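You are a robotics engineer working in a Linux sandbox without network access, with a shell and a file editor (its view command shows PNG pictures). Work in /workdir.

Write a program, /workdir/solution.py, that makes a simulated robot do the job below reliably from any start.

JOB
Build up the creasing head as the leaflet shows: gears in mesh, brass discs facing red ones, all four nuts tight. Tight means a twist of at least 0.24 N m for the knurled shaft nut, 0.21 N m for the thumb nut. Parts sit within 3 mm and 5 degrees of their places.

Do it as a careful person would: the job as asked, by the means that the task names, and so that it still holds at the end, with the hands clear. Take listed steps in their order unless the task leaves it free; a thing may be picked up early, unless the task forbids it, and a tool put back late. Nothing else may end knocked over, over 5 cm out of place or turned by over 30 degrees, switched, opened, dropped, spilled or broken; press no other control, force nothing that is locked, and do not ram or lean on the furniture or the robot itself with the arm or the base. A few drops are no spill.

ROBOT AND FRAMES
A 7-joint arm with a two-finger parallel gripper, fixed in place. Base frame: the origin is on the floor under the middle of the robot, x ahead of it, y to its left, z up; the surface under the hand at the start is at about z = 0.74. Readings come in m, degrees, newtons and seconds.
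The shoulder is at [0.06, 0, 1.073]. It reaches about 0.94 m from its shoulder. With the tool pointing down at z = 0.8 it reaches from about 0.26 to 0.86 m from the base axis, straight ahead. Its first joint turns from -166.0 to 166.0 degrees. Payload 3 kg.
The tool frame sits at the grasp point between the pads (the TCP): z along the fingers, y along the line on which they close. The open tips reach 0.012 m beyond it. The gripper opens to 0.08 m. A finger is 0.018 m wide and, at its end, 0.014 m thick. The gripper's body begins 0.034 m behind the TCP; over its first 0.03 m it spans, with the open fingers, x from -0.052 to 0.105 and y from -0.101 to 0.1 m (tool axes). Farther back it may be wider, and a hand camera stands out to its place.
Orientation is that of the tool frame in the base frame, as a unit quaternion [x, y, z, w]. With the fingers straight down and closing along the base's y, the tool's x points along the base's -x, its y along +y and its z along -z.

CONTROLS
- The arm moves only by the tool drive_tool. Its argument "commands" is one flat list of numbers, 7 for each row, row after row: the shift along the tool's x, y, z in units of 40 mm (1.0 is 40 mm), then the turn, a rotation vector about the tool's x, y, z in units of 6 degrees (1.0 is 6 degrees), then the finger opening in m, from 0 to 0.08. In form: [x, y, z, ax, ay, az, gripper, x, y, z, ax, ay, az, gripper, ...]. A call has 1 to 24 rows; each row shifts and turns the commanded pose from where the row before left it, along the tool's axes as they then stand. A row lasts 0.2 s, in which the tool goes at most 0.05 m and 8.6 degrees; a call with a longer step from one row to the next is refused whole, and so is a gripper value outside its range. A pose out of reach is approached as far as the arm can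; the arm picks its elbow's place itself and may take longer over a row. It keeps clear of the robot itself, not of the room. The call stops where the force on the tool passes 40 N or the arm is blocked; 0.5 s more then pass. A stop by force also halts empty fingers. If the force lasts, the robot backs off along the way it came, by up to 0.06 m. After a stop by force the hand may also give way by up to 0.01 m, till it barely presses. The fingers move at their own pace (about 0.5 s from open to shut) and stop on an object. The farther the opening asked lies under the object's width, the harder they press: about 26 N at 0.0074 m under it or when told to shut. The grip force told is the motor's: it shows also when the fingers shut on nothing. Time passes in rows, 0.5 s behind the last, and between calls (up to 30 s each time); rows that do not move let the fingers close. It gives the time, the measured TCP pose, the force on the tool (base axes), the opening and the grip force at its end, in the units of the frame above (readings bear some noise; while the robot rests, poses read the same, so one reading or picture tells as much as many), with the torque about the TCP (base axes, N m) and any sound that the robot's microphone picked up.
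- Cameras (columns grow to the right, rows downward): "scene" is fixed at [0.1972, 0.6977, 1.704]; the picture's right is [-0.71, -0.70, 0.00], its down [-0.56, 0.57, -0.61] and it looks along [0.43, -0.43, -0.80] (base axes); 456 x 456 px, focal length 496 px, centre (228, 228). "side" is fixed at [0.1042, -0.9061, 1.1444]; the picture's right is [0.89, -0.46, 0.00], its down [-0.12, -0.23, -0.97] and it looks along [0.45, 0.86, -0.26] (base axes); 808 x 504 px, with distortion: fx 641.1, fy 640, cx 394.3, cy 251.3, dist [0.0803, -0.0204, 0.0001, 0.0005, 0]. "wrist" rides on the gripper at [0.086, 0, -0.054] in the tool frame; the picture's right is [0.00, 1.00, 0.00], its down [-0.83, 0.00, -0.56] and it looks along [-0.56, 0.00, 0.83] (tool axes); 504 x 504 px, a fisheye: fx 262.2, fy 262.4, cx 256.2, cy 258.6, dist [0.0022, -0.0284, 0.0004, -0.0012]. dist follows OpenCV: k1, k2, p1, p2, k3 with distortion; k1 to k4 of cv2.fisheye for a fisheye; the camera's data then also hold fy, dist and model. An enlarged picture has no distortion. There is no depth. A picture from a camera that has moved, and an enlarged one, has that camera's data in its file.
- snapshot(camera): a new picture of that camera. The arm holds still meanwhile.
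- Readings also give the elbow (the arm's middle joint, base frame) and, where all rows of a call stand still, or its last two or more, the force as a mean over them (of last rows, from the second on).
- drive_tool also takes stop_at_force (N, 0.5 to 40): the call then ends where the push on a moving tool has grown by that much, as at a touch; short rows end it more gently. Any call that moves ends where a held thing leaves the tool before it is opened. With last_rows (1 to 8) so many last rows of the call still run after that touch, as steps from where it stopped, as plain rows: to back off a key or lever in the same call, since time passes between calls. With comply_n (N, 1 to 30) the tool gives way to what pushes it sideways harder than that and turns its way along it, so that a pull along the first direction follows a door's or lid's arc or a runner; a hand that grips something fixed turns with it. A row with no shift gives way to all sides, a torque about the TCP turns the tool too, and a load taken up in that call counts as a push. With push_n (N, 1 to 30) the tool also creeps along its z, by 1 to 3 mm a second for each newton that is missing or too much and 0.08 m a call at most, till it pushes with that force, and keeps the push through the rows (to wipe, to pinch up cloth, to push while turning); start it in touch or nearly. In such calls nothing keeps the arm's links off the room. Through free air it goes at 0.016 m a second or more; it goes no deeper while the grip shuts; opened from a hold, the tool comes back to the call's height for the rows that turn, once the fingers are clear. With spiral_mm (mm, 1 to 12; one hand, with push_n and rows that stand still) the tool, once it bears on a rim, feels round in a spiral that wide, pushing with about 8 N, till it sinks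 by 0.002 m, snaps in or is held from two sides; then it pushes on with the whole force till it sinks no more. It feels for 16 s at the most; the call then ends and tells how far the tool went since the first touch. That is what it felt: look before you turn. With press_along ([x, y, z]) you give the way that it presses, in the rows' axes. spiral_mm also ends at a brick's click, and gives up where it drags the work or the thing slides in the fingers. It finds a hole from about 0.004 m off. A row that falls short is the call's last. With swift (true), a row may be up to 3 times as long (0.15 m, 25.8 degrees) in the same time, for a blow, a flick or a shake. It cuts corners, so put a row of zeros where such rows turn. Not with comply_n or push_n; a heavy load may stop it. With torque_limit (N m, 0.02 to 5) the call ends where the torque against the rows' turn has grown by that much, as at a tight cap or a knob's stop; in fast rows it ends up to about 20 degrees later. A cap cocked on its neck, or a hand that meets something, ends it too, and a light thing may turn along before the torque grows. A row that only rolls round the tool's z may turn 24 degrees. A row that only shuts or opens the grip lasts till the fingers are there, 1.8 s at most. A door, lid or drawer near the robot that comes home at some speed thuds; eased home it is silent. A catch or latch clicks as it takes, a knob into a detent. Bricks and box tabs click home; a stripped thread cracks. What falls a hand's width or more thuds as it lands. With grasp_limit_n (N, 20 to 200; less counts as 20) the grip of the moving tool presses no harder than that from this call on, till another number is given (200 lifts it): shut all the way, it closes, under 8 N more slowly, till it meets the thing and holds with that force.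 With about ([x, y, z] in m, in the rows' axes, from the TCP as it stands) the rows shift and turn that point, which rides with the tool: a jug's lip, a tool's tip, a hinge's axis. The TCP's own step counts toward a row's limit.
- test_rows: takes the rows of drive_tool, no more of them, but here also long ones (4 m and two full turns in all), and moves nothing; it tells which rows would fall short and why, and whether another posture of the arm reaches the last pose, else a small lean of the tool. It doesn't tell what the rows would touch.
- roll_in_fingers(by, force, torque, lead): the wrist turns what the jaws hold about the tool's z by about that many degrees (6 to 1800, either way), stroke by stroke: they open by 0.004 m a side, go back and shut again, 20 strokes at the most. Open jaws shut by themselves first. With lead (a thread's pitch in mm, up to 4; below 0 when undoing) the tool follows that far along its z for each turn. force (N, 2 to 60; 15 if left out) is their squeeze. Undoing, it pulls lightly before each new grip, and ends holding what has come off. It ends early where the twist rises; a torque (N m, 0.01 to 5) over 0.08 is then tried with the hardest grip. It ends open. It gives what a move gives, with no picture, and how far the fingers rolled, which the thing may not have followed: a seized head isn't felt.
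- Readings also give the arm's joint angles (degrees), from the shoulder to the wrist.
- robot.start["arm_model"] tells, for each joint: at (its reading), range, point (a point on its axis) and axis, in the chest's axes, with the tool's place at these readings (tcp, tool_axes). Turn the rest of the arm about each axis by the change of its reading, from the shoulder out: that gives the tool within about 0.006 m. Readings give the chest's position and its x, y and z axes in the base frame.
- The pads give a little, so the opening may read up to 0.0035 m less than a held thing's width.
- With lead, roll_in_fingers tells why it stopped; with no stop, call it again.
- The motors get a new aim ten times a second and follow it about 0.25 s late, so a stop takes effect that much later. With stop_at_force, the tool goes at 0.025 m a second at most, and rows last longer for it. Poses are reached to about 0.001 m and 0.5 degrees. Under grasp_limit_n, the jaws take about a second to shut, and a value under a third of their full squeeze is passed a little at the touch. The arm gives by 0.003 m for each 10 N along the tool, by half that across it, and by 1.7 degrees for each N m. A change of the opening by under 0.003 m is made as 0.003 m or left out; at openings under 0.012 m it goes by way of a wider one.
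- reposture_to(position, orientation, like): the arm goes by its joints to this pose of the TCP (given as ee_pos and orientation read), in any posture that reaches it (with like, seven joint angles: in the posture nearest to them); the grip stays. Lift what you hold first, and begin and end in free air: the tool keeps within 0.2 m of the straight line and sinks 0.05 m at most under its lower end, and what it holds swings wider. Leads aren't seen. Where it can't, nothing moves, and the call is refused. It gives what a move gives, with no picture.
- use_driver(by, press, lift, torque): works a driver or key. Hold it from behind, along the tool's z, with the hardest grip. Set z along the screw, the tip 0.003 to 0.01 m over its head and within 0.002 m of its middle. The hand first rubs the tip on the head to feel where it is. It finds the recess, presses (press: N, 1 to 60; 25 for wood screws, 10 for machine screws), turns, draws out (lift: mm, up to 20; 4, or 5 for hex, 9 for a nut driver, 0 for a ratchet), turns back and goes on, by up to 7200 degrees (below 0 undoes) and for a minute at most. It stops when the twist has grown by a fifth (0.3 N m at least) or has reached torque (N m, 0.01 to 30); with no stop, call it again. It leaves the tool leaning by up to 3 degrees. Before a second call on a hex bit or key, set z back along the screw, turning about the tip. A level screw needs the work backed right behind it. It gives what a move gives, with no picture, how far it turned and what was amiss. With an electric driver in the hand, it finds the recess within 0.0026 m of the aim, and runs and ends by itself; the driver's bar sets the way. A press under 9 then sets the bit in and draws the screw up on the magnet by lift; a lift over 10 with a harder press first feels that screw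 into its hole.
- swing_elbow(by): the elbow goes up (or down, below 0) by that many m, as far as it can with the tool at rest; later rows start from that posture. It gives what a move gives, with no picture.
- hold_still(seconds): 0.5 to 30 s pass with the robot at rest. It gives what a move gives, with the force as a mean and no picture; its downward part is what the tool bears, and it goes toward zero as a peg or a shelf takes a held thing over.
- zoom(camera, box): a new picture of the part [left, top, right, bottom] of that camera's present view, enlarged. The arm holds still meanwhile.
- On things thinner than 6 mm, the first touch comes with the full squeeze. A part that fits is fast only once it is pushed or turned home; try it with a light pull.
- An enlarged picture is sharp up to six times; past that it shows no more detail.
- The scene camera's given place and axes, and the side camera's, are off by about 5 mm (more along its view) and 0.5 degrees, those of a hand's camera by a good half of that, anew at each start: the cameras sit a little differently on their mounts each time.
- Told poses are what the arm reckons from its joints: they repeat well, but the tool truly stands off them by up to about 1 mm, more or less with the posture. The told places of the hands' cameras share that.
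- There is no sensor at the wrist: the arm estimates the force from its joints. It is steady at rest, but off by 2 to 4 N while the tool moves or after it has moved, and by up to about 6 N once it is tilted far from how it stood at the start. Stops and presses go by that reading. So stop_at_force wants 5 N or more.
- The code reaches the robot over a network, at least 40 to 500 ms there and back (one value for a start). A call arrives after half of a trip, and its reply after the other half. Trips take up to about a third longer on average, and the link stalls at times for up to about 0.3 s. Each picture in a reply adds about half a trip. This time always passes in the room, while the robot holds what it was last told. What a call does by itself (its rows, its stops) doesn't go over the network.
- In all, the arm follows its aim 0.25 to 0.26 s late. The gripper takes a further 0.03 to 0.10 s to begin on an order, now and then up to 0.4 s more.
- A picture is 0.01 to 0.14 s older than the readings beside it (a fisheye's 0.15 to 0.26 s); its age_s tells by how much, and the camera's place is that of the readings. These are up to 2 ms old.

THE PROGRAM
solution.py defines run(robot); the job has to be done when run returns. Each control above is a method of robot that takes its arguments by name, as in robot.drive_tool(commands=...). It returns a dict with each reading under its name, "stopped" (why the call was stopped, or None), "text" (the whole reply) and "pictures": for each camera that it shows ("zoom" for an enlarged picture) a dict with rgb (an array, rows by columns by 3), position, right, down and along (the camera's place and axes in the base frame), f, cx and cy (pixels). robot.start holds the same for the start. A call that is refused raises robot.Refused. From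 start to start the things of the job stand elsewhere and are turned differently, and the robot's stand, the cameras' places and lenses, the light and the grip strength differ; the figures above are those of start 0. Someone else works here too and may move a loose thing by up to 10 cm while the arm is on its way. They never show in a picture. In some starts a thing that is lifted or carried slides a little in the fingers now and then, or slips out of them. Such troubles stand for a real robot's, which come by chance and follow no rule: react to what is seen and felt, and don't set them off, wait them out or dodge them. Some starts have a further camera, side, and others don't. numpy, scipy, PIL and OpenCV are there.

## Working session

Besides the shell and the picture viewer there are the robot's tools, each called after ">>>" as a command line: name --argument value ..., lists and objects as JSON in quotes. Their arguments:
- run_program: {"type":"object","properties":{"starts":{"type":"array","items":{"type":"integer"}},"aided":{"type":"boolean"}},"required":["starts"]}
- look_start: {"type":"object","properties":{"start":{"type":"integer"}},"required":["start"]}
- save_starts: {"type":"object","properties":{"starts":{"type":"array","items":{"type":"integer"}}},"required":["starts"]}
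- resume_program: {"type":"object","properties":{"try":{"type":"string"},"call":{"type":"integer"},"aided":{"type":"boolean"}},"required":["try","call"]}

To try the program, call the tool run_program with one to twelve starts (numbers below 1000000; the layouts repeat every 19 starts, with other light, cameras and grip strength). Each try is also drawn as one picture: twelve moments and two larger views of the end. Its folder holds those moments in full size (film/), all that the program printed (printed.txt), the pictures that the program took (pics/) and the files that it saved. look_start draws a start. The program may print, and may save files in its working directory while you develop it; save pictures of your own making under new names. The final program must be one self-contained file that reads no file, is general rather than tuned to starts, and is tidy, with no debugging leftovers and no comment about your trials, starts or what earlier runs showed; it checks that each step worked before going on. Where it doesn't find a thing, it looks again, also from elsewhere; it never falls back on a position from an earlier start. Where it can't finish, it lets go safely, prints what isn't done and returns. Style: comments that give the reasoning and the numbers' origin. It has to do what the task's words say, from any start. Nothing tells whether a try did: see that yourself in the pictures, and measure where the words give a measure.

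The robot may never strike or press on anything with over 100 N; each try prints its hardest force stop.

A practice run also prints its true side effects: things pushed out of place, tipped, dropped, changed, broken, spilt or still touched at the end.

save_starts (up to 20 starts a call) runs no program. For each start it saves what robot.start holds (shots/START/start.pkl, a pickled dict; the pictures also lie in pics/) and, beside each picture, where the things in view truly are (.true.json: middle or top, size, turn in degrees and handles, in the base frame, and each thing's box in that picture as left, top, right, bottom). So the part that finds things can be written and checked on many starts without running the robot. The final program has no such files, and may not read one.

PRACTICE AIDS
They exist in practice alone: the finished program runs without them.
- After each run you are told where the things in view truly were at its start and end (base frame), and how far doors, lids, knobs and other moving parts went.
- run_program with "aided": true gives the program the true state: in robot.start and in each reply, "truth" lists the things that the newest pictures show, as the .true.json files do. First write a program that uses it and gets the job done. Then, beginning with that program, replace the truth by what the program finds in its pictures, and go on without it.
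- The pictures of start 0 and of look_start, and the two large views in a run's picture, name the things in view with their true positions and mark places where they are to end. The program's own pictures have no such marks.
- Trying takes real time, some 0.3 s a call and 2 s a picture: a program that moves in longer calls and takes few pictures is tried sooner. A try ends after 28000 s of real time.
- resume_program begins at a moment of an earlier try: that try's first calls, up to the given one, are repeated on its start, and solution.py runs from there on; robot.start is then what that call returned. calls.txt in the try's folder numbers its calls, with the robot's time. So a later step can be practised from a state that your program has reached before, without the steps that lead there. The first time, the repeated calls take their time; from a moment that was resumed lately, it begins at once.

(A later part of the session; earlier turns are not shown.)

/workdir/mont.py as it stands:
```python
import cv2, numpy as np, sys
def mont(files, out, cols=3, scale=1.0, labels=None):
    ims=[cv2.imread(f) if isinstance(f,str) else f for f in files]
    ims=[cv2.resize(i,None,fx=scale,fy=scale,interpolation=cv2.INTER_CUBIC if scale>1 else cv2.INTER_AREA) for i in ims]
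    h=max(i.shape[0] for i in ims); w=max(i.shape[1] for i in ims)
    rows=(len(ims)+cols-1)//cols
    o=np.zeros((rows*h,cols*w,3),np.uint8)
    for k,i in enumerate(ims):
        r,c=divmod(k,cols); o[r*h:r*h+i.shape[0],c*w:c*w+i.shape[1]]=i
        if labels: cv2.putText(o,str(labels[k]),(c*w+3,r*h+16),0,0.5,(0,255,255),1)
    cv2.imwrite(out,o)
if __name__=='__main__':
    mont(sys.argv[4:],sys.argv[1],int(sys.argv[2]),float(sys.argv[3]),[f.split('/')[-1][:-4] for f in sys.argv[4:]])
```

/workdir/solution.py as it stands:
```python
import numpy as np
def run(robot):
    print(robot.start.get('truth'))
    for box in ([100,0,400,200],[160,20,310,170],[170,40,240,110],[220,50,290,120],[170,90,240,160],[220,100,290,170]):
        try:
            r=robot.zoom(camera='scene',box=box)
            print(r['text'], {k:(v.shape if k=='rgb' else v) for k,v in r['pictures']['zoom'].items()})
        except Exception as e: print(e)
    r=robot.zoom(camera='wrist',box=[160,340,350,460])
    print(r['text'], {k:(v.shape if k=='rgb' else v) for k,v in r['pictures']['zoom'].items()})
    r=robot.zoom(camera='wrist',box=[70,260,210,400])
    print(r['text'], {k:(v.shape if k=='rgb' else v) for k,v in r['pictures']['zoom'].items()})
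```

View /workdir/v/a.png

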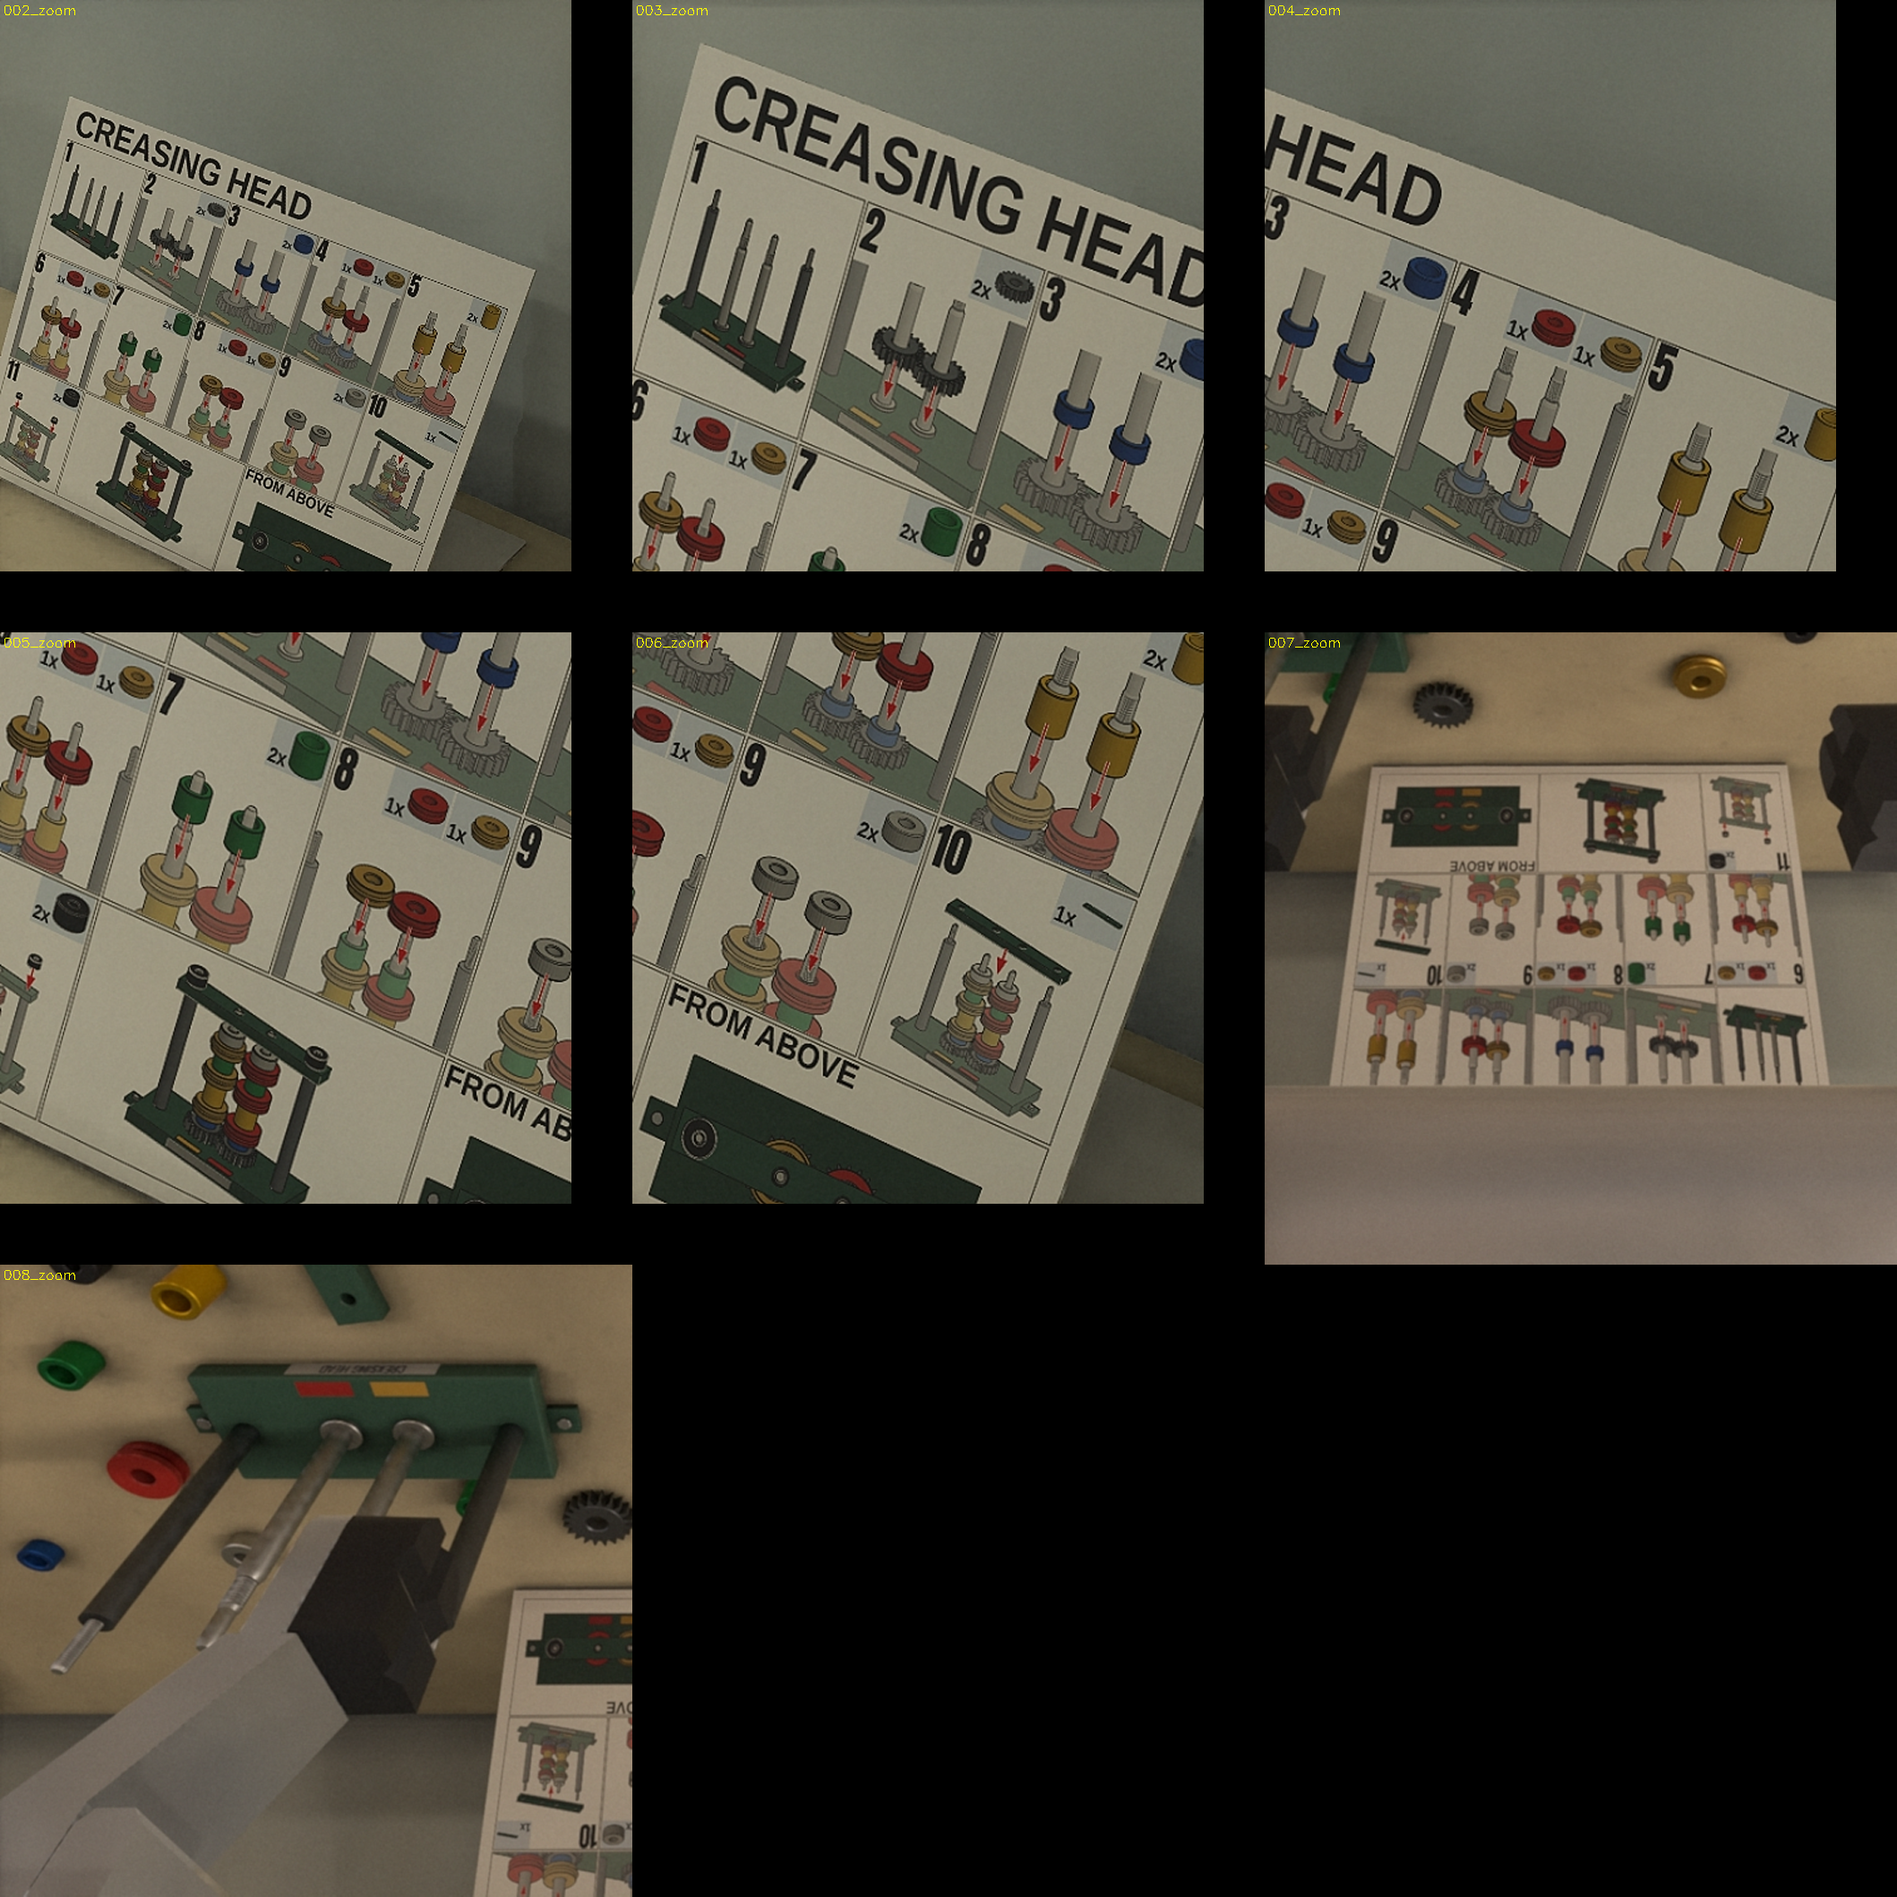

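View /workdir/runs/002_start9/film.png

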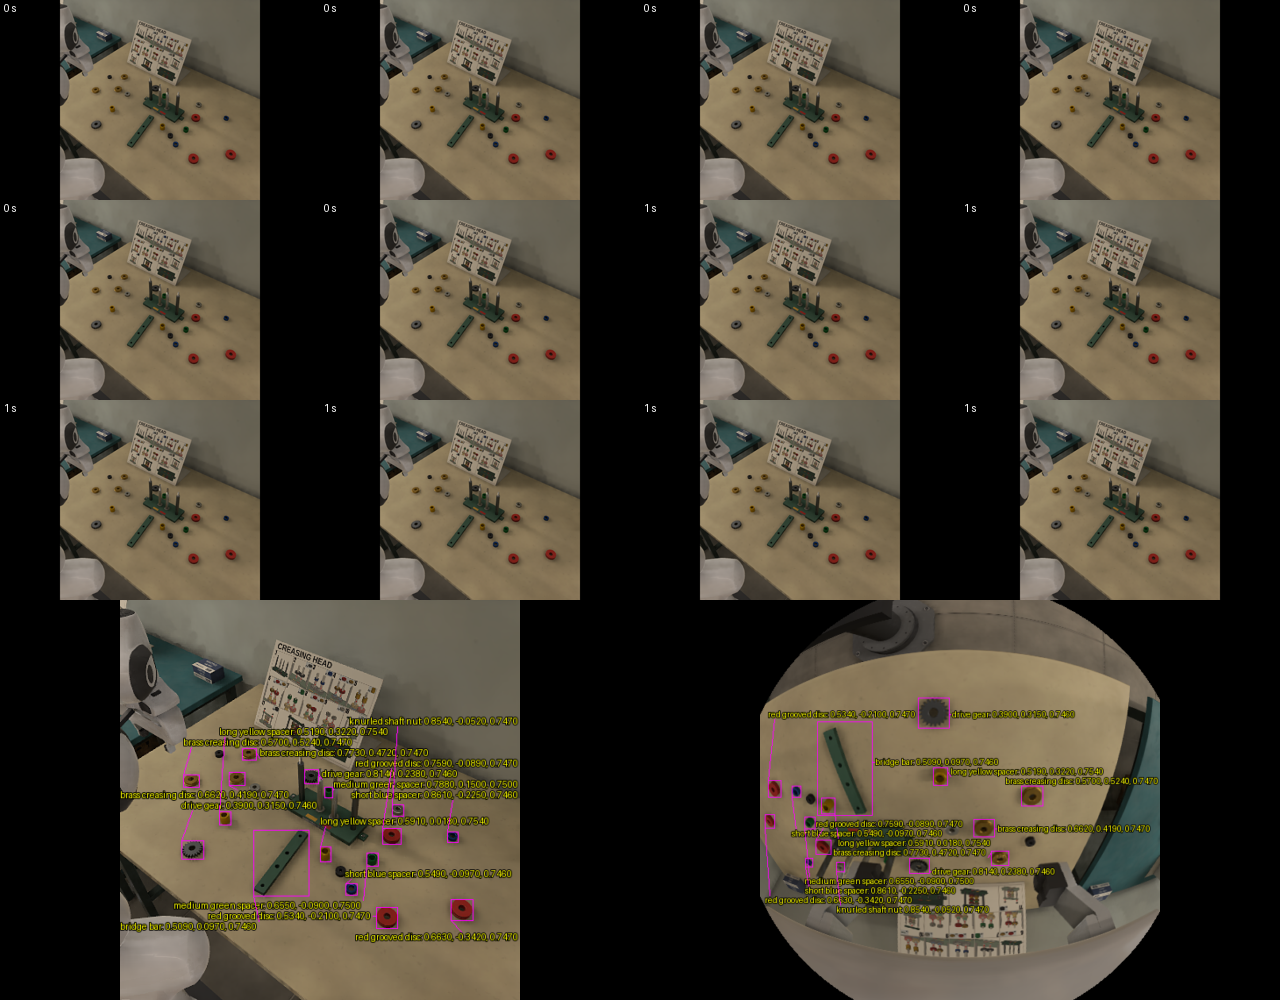

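```bash
cd /workdir; cat > lib0.py <<'E'
import numpy as np, cv2, time, pickle
from scipy.spatial.transform import Rotation as Rot
def down(yaw):
    # tool pointing down; yaw 0: tool x along base -x
    return Rot.from_euler('z',yaw,degrees=True).as_matrix()@np.diag([-1.,1,-1])
class Arm:
    def __init__(s,robot):
        s.r=robot; s.last=robot.start; s.grip=robot.start['gripper_width']; s.log=[]
    @property
    def p(s): return np.array(s.last['ee_pos'],float)
    @property
    def R(s): return Rot.from_quat(s.last['orientation']).as_matrix()
    def show(s,tag=''):
        l=s.last; print(tag,'t',l['clock'],l['ee_pos'],l['orientation'],'F',l['contact_force'],'T',l['torque'],'w',l['gripper_width'],l['grip_force'],l['stopped'],list(l.get('pictures',{})))
    def rows(s,p,R,step=0.045,turn=8.0,grip=None):
        p0,R0=s.p,s.R
        if R is None: R=R0
        rv=Rot.from_matrix(R0.T@R).as_rotvec()
        n=int(max(1,np.ceil(np.linalg.norm(p-p0)/step),np.ceil(np.degrees(np.linalg.norm(rv))/turn)))
        out=[]
        for i in range(n):
            Ri=R0@Rot.from_rotvec(rv*i/n).as_matrix()
            out.append(list(Ri.T@(p-p0)/n/0.04)+list(np.degrees(rv)/n/6)+[s.grip if grip is None else grip])
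        return out
    def go(s,p,R=None,step=0.045,grip=None,**kw):
        if grip is not None: s.grip=grip
        rows=s.rows(np.array(p,float),R,step)
        for i in range(0,len(rows),24):
            s.last=s.r.drive_tool(commands=[float(v) for r in rows[i:i+24] for v in r],**kw)
            if s.last['stopped']: break
        return s.last
    def fish(s,P):
        c=s.r.start['pictures']['wrist']
        R=s.R; pos=s.p+R@np.array([0.086,0,-0.054])
        M=np.array([[0,1,0],[-0.8275,0,-0.5615],[-0.5615,0,0.8275]])@R.T
        q=(np.atleast_2d(P)-pos)@M.T
        r=np.hypot(q[:,0],q[:,1]); th=np.arctan2(r,q[:,2]); k=c['dist']
        td=th*(1+k[0]*th**2+k[1]*th**4+k[2]*th**6+k[3]*th**8)
        return np.c_[c['cx']+c['f']*td*q[:,0]/r,c['cy']+c['fy']*td*q[:,1]/r]
    def zoom(s,P,half):
        u=s.fish(P)[0]
        box=[max(0,u[0]-half),max(0,u[1]-half),min(504,u[0]+half),min(504,u[1]+half)]
        return s.r.zoom(camera='wrist',box=[int(b) for b in box])
E
cat lib0.py > solution.py; cat >> solution.py <<'E'
def run(robot):
    a=Arm(robot); t=time.time()
    a.go([0.5,0.05,1.05],down(0)); a.show(); print(a.last['text'],time.time()-t)
    a.go([0.5,0.05,1.05],down(0)); a.show()
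    r=robot.snapshot(camera='wrist'); print(r['text'],list(r.keys()))
    B=np.array([0.655,0.04,0.74])
    a.go([0.6,0.04,1.0],down(0)); a.show()
    robot.snapshot(camera='wrist')
    a.zoom(B+[0,0,0.08],130)
    a.go([0.56,0.04,0.9],down(0)); a.show()
    robot.snapshot(camera='wrist')
    a.zoom(B+[0,0,0.0],90)
    a.go([0.72,0.04,1.0],down(0)); a.show()
    robot.snapshot(camera='wrist')
    a.zoom(B+[0,0,0.1],130)
    for b in ([380,190,500,310],[390,195,450,255],[400,270,480,350]):
        robot.zoom(camera='side',box=b)
    print(time.time()-t)
E
```

```text
(no output)
```

>>> run_program --starts '[0]' --aided true

```text
start 0: the program ran to its end; ended at 10 s after 15 calls; force stops 0; side effects: none; picture: runs/003_start0/film.png
truly, at the start (base frame, m): drive gear middle [0.447, 0.356, 0.746], turned 47.0 degrees; short blue spacer middle [0.628, -0.256, 0.746], turned -30.0 degrees; brass creasing disc middle [0.493, 0.491, 0.747], turned -161.0 degrees; long yellow spacer middle [0.598, -0.153, 0.754], turned -48.0 degrees; brass creasing disc middle [0.633, 0.392, 0.747], turned -79.0 degrees; medium green spacer middle [0.56, -0.229, 0.75], turned -115.0 degrees; brass creasing disc middle [0.645, 0.288, 0.747], turned 107.0 degrees; drive gear middle [0.584, 0.173, 0.746], turned 38.0 degrees; short blue spacer middle [0.793, -0.018, 0.746], turned -140.0 degrees; red grooved disc middle [0.737, 0.089, 0.747], turned -109.0 degrees; long yellow spacer middle [0.685, -0.099, 0.754], turned 12.0 degrees; red grooved disc middle [0.873, 0.054, 0.747], turned -152.0 degrees; medium green spacer middle [0.734, 0.386, 0.75], turned -113.0 degrees; red grooved disc middle [0.843, -0.097, 0.747], turned 29.0 degrees; bridge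 bar middle [0.471, 0.045, 0.746], turned -4.0 degrees; knurled shaft nut middle [0.81, -0.331, 0.747], turned 18.0 degrees
truly, at the end (base frame, m): drive gear middle [0.447, 0.356, 0.746], turned 47.0 degrees; short blue spacer middle [0.628, -0.256, 0.746], turned -30.0 degrees; brass creasing disc middle [0.493, 0.491, 0.747], turned -161.0 degrees; long yellow spacer middle [0.598, -0.153, 0.754], turned -48.0 degrees; brass creasing disc middle [0.633, 0.392, 0.747], turned -79.0 degrees; medium green spacer middle [0.56, -0.229, 0.75], turned -115.0 degrees; brass creasing disc middle [0.645, 0.288, 0.747], turned 107.0 degrees; drive gear middle [0.584, 0.173, 0.746], turned 38.0 degrees; short blue spacer middle [0.793, -0.018, 0.746], turned -140.0 degrees; red grooved disc middle [0.737, 0.089, 0.747], turned -109.0 degrees; long yellow spacer middle [0.685, -0.099, 0.754], turned 12.0 degrees; red grooved disc middle [0.873, 0.054, 0.747], turned -152.0 degrees; medium green spacer middle [0.734, 0.386, 0.75], turned -113.0 degrees; red grooved disc middle [0.843, -0.097, 0.747], turned 29.0 degrees; bridge bar middle [0.471, 0.045, 0.746], turned -4.0 degrees; knurled shaft nut middle [0.81, -0.331, 0.747], turned 18.0 degrees
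 t 1.2 [0.5004, 0.0504, 1.0497] [-0.001, 1.0, -0.002, -0.001] F [1.0, -0.8, 0.7] T [0.25, -0.16, 0.06] w 0.08 0.1 None []
clock: 1.2
ee_pos: [0.5004, 0.0504, 1.0497]
orientation: [-0.001, 1.0, -0.002, -0.001]
contact_force: [1.0, -0.8, 0.7]
torque: [0.25, -0.16, 0.06]
gripper_width: 0.08
grip_force: 0.1
joint angles: [2.5, -16.5, 3.9, 139.9, 1.1, 56.7, 5.5]
elbow: [0.049, 0.005, 1.3988]
joints allow a turn about the tool's z of: [120.0, -220.0]
chest position: [0.0002, -0.0, 1.0729]
chest axes: [[1.0, 0.0, 0.0], [0.0, 1.0, 0.0], [0.0, 0.0, 1.0]] 1.2158429622650146
 t 2.2 [0.5001, 0.0503, 1.0498] [-0.001, 1.0, -0.001, 0.001] F [1.2, -0.4, 0.2] T [0.24, -0.1, 0.03] w 0.08 0.0 None []
taken ['stopped', 'text', 'taken', 'truth', 'pictures']
 t 3.8 [0.5999, 0.0388, 1.0001] [0.003, 1.0, 0.003, -0.002] F [0.1, -0.9, 1.8] T [0.0, -0.01, 0.1] w 0.08 0.1 None []
 t 5.8 [0.5599, 0.0408, 0.9005] [-0.002, 1.0, 0.0, 0.002] F [0.8, -0.7, 0.4] T [0.07, -0.11, 0.08] w 0.08 0.0 None []
 t 8.2 [0.7209, 0.0387, 0.9997] [0.004, 1.0, -0.001, -0.002] F [-0.2, -2.1, 0.2] T [0.36, -0.15, 0.04] w 0.08 0.0 None []
21.001746892929077
```

```bash
cd /workdir; ls runs/003_start0/pics/*png; python3 mont.py v/a.png 3 1.25 runs/003_start0/pics/0{0[1-9],1[0-9]}*.png
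```

```text
runs/003_start0/pics/000_scene.png
runs/003_start0/pics/000_side.png
runs/003_start0/pics/000_wrist.png
runs/003_start0/pics/003_wrist.png
runs/003_start0/pics/005_wrist.png
runs/003_start0/pics/006_zoom.png
runs/003_start0/pics/009_wrist.png
runs/003_start0/pics/010_zoom.png
runs/003_start0/pics/012_wrist.png
runs/003_start0/pics/013_zoom.png
runs/003_start0/pics/014_zoom.png
runs/003_start0/pics/015_zoom.png
runs/003_start0/pics/016_zoom.png
```

View /workdir/v/a.png

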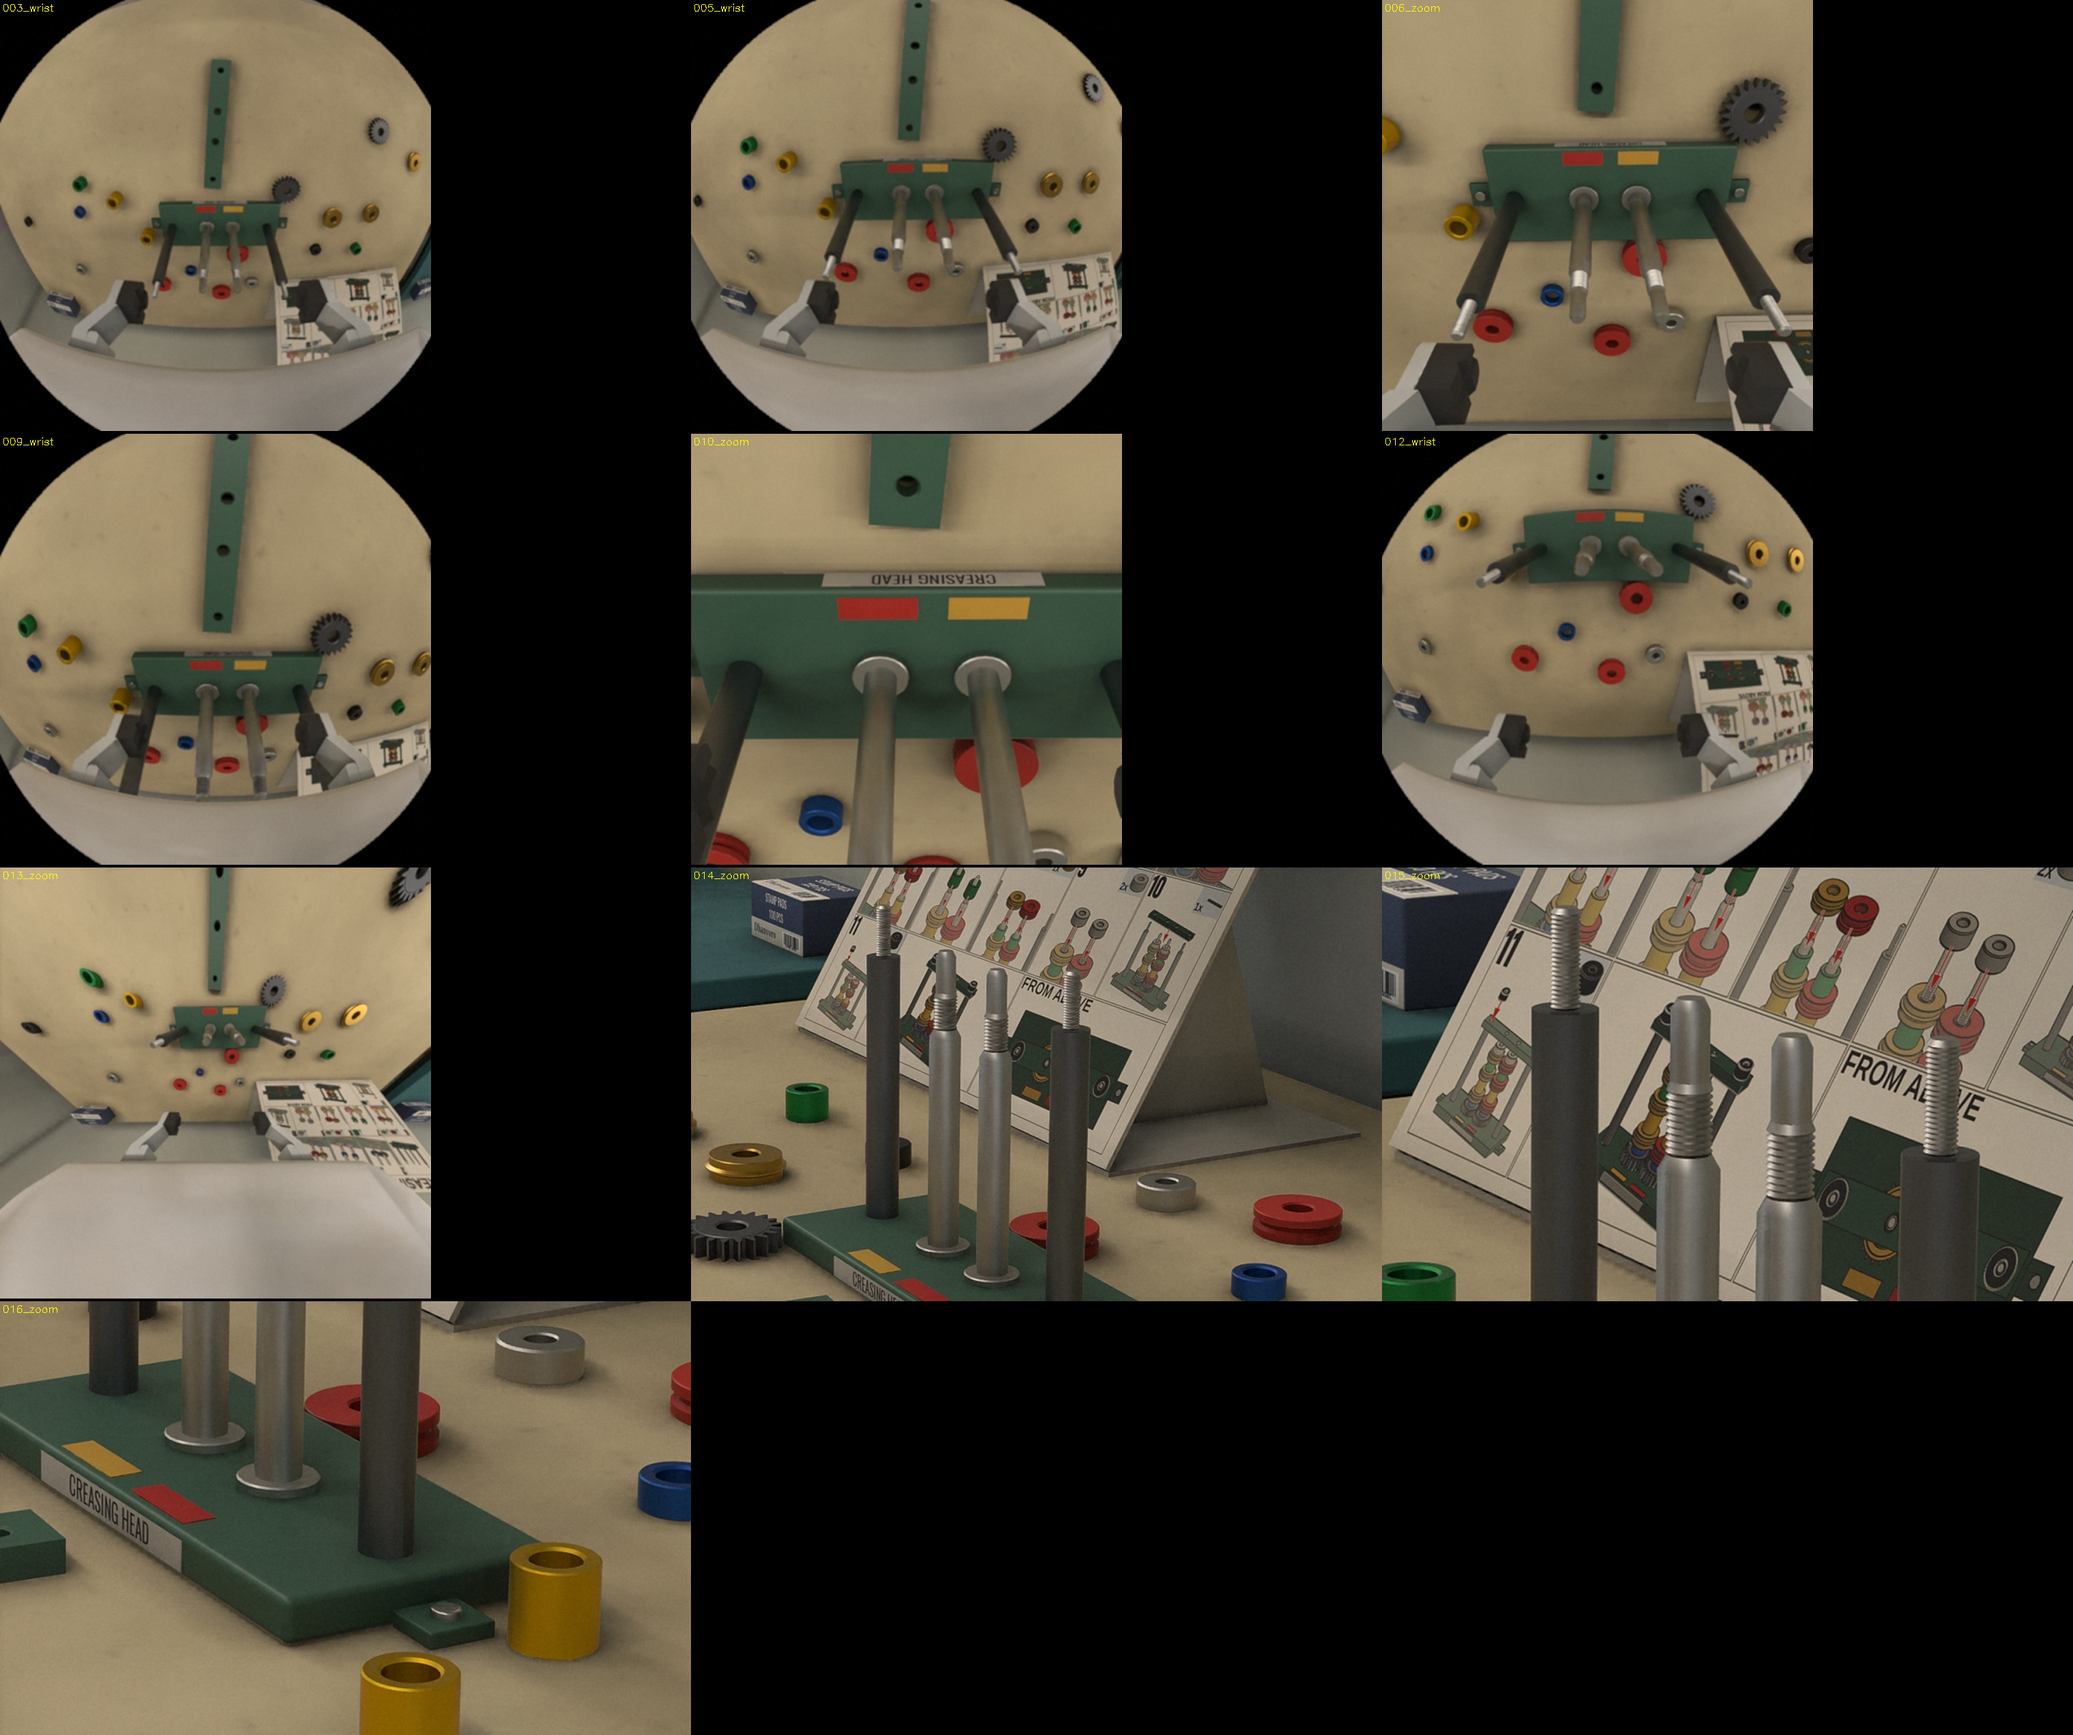

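```bash
cd /workdir; cat > tools.py <<'E'
import json, numpy as np, cv2
def load(path):
    d=json.load(open(path.replace('.png','.json')))
    for k in ('position','right','down','along','dist'):
        if k in d: d[k]=np.array(d[k],float)
    d['rgb']=cv2.imread(path)[:,:,::-1].copy(); return d
def M(c): return np.array([c['right'],c['down'],c['along']])
def ray(c,u):
    u=np.atleast_2d(u).astype(float)
    x=(u[:,0]-c['cx'])/c['f']; y=(u[:,1]-c['cy'])/c.get('fy',c['f'])
    if c.get('model')=='fisheye':
        td=np.hypot(x,y); th=td.copy(); k=c['dist']
        for _ in range(20): th=td/(1+k[0]*th**2+k[1]*th**4+k[2]*th**6+k[3]*th**8)
        v=np.c_[np.sin(th)*x/td,np.sin(th)*y/td,np.cos(th)]
    else: v=np.c_[x,y,np.ones_like(x)]
    v=v@M(c); return v/np.linalg.norm(v,axis=1)[:,None]
def onz(c,u,z):
    v=ray(c,u); return c['position']+v*((z-c['position'][2])/v[:,2])[:,None]
def grid(path,out,box=None,s=2,step=20):
    im=cv2.imread(path) if isinstance(path,str) else path
    if box is None: box=(0,0,im.shape[1],im.shape[0])
    im=cv2.resize(im[box[1]:box[3],box[0]:box[2]],None,fx=s,fy=s,interpolation=cv2.INTER_CUBIC)
    for x in range(-(-box[0]//step)*step,box[2],step):
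        X=int((x-box[0])*s); cv2.line(im,(X,0),(X,8),(0,255,255),1); cv2.putText(im,str(x),(X-8,20),0,0.33,(0,255,255),1)
        for y in range(-(-box[1]//step)*step,box[3],step): cv2.circle(im,(X,int((y-box[1])*s)),1,(0,255,255),-1)
    for y in range(-(-box[1]//step)*step,box[3],step):
        Y=int((y-box[1])*s); cv2.putText(im,str(y),(2,Y+3),0,0.33,(0,255,255),1)
    cv2.imwrite(out,im)
E
python3 -c "
from tools import *
grid('runs/003_start0/pics/015_zoom.png','v/a.png',(150,0,750,504),2)
grid('runs/003_start0/pics/006_zoom.png','v/b.png',(60,140,504,420),3)
"; cat runs/003_start0/pics/0{06,10,14,15,16}_zoom.json
```

```text
{"position": [0.5138, 0.0389, 1.0542], "right": [0.0069, 1.0, 0.0043], "down": [0.8268, -0.0081, 0.5625], "along": [0.5625, -0.0003, -0.8269], "f": 407.7, "cx": 252.3, "cy": 283.5, "age_s": 0.189}{"position": [0.4739, 0.0403, 0.9549], "right": [-0.0024, 1.0, -0.0017], "down": [0.8249, 0.0029, 0.5654], "along": [0.5653, -0.0, -0.8249], "f": 653.7, "cx": 255.5, "cy": 173.2, "age_s": 0.189}{"position": [0.1042, -0.9061, 1.1444], "right": [0.8864, -0.4629, 0.0], "down": [-0.1197, -0.2292, -0.966], "along": [0.4472, 0.8563, -0.2586], "f": 2704.5, "cx": 211.5, "cy": 258.7, "age_s": 0.023}{"position": [0.1042, -0.9061, 1.1444], "right": [0.8864, -0.4629, 0.0], "down": [-0.1197, -0.2292, -0.966], "along": [0.4472, 0.8563, -0.2586], "f": 5408.9, "cx": 187.5, "cy": 475.3, "age_s": 0.04}{"position": [0.1042, -0.9061, 1.1444], "right": [0.8864, -0.4629, 0.0], "down": [-0.1197, -0.2292, -0.966], "along": [0.4472, 0.8563, -0.2586], "f": 4062.1, "cx": 114.8, "cy": -118.6, "age_s": 0.05}
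```

View /workdir/v/a.png

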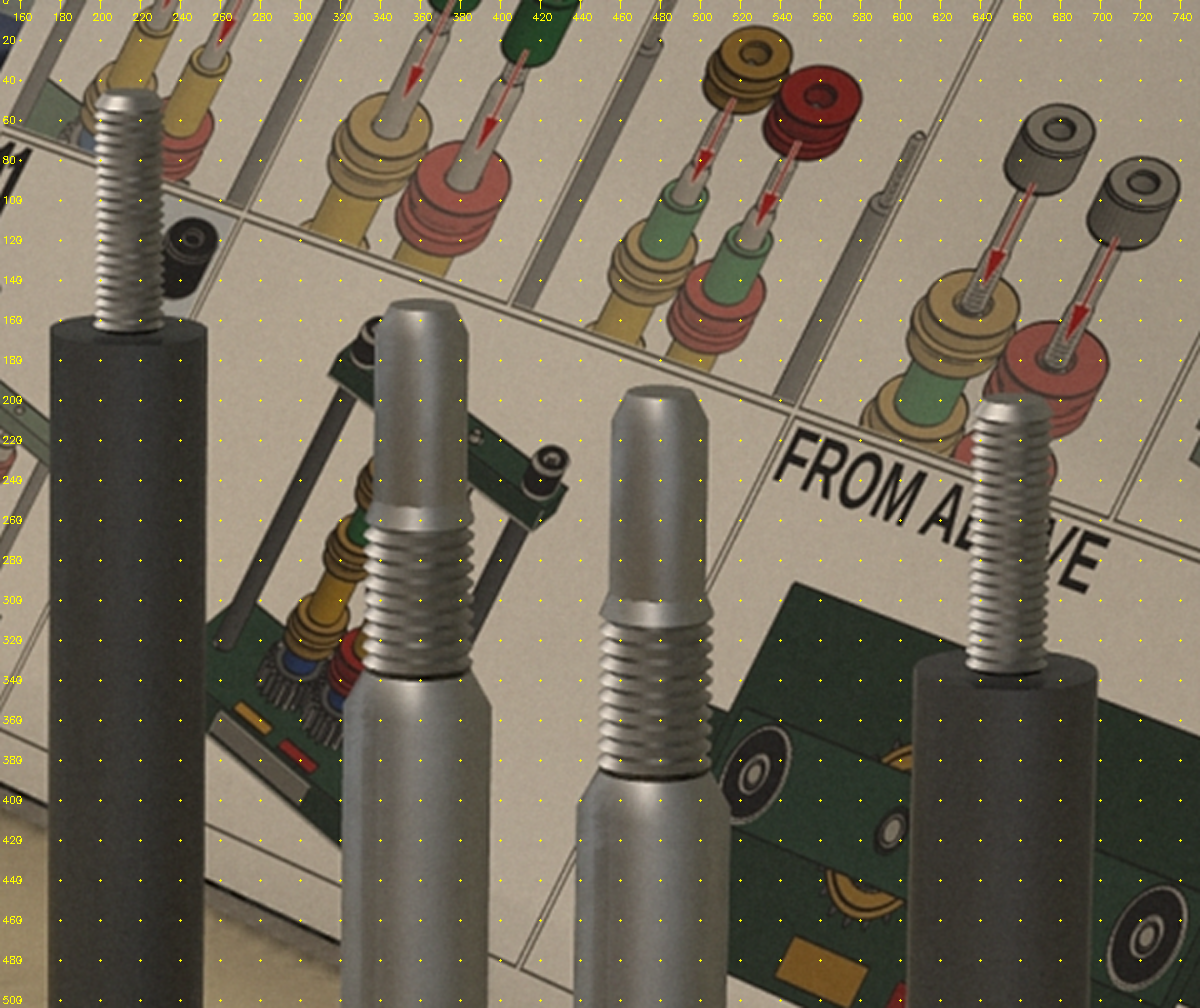

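View /workdir/v/b.png

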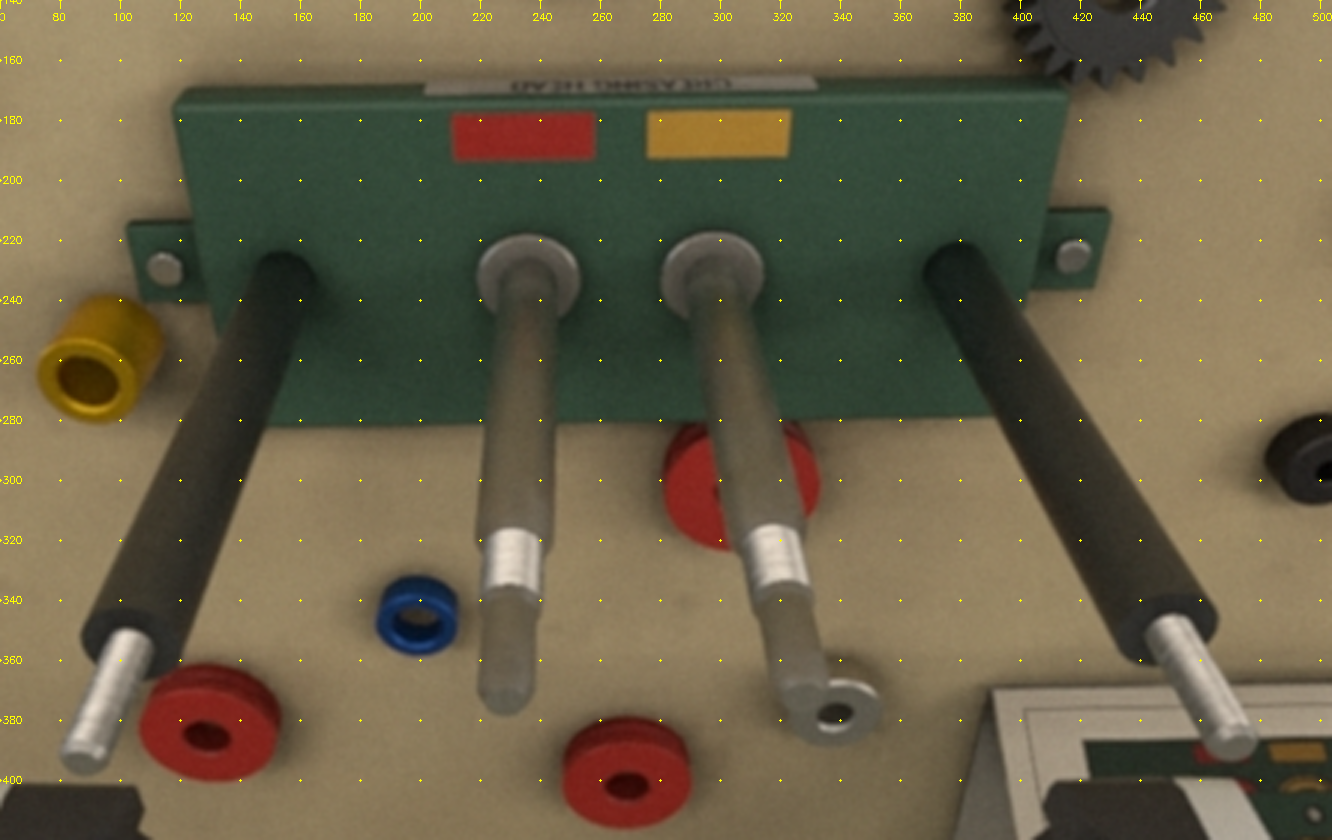

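```bash
cd /workdir; cat >> tools.py <<'E'
def tri(*obs):
    A=np.zeros((3,3)); b=np.zeros(3)
    for c,u in obs:
        v=ray(c,u)[0]; P=np.eye(3)-np.outer(v,v); A+=P; b+=P@c['position']
    X=np.linalg.solve(A,b)
    return X,[np.linalg.norm(np.cross(ray(c,u)[0],X-c['position'])) for c,u in obs]
def atxy(c,u,xy):
    v=ray(c,u)[0]; t=np.dot(np.array(xy)-c['position'][:2],v[:2])/np.dot(v[:2],v[:2]); return c['position']+t*v,t
E
python3 - <<'E'
from tools import *
np.set_printoptions(precision=4,suppress=True)
d='runs/003_start0/pics/'
w=load(d+'006_zoom.png'); s=load(d+'015_zoom.png'); s2=load(d+'016_zoom.png'); s3=load(d+'014_zoom.png')
for n,a,b in [('postR',(88.3,391.5),(655,200)),('postL',(470.3,386.5),(214,47)),('shR',(103,355),(652,335)),('shL',(449,349.5),(214,165)),('tipR',(228,373),(480,196)),('tipL',(328,371),(360,152))]:
    print(n,*tri((w,a),(s,b)))
for z in (0.755,0.756,0.758):
  print(onz(w,[(210.5,178), (258,177), (258.3,193), (211,193.7),(275.3,177), (323.5,176.5), (322.7,192.3), (275.5,192.7),(236,233),(297.5,232),(118,174),(415.5,171),(150,282),(390,278)],z).T)
X,_=tri((w,(228,373)),(s,(480,196)))
for v in (196,208,298,309,385,402): print(v,atxy(s,(478,v),X[:2]))
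t=atxy(s,(478,300),X[:2])[1]/s['f']
print('dia',np.array([49,57,76])*t)
X,_=tri((w,(88.3,391.5)),(s,(655,200)))
t=atxy(s,(655,300),X[:2])[1]/s['f']
print('dia',np.array([40,92])*t)
grid(d+'016_zoom.png','v/a.png',None,2)
E
```

```text
postR [ 0.6606 -0.0375  0.9252] [np.float64(0.0006822621957697927), np.float64(0.0006822621957698297)]
postL [0.6569 0.1379 0.927 ] [np.float64(0.0009657545131888248), np.float64(0.0009657545131886745)]
shR [ 0.6611 -0.0382  0.8992] [np.float64(0.00180430262391515), np.float64(0.0018043026239151607)]
shL [0.6585 0.1397 0.9002] [np.float64(0.0016250974608399355), np.float64(0.0016250974608397932)]
tipR [0.66   0.027  0.9142] [np.float64(0.001224411930618913), np.float64(0.0012244119306190375)]
tipL [0.6589 0.0753 0.9146] [np.float64(0.0011057980604906132), np.float64(0.0011057980604906848)]
[[ 0.6208  0.6203  0.633   0.6332  0.6204  0.6203  0.6328  0.6328  0.6672
   0.6668  0.6171  0.6167  0.7148  0.7127]
 [ 0.0079  0.0438  0.044   0.0075  0.0568  0.0931  0.0936  0.0573  0.0258
   0.0761 -0.0612  0.1617 -0.0516  0.1601]
 [ 0.755   0.755   0.755   0.755   0.755   0.755   0.755   0.755   0.755
   0.755   0.755   0.755   0.755   0.755 ]]
[[ 0.6204  0.6199  0.6326  0.6328  0.6201  0.62    0.6324  0.6324  0.6667
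   0.6663  0.6168  0.6163  0.7142  0.712 ]
 [ 0.008   0.0437  0.044   0.0076  0.0567  0.0929  0.0935  0.0572  0.0258
   0.076  -0.0608  0.1612 -0.0513  0.1597]
 [ 0.756   0.756   0.756   0.756   0.756   0.756   0.756   0.756   0.756
   0.756   0.756   0.756   0.756   0.756 ]]
[[ 0.6197  0.6192  0.6318  0.632   0.6193  0.6193  0.6316  0.6317  0.6657
   0.6652  0.6161  0.6157  0.7128  0.7107]
 [ 0.0082  0.0437  0.0439  0.0078  0.0566  0.0926  0.0931  0.0571  0.0259
   0.0757 -0.0602  0.1604 -0.0507  0.1589]
 [ 0.758   0.758   0.758   0.758   0.758   0.758   0.758   0.758   0.758
   0.758   0.758   0.758   0.758   0.758 ]]
196 (array([0.6589, 0.0276, 0.9133]), np.float64(1.1103684433253196))
208 (array([0.6589, 0.0276, 0.9108]), np.float64(1.1108934728343351))
298 (array([0.6592, 0.0275, 0.8919]), np.float64(1.1150245662932436))
309 (array([0.6592, 0.0274, 0.8896]), np.float64(1.1155530277064065))
385 (array([0.6594, 0.0273, 0.8734]), np.float64(1.1193457214760367))
402 (array([0.6594, 0.0273, 0.8698]), np.float64(1.1202281091358))
dia [0.0101 0.0118 0.0157]
dia [0.0078 0.018 ]
```

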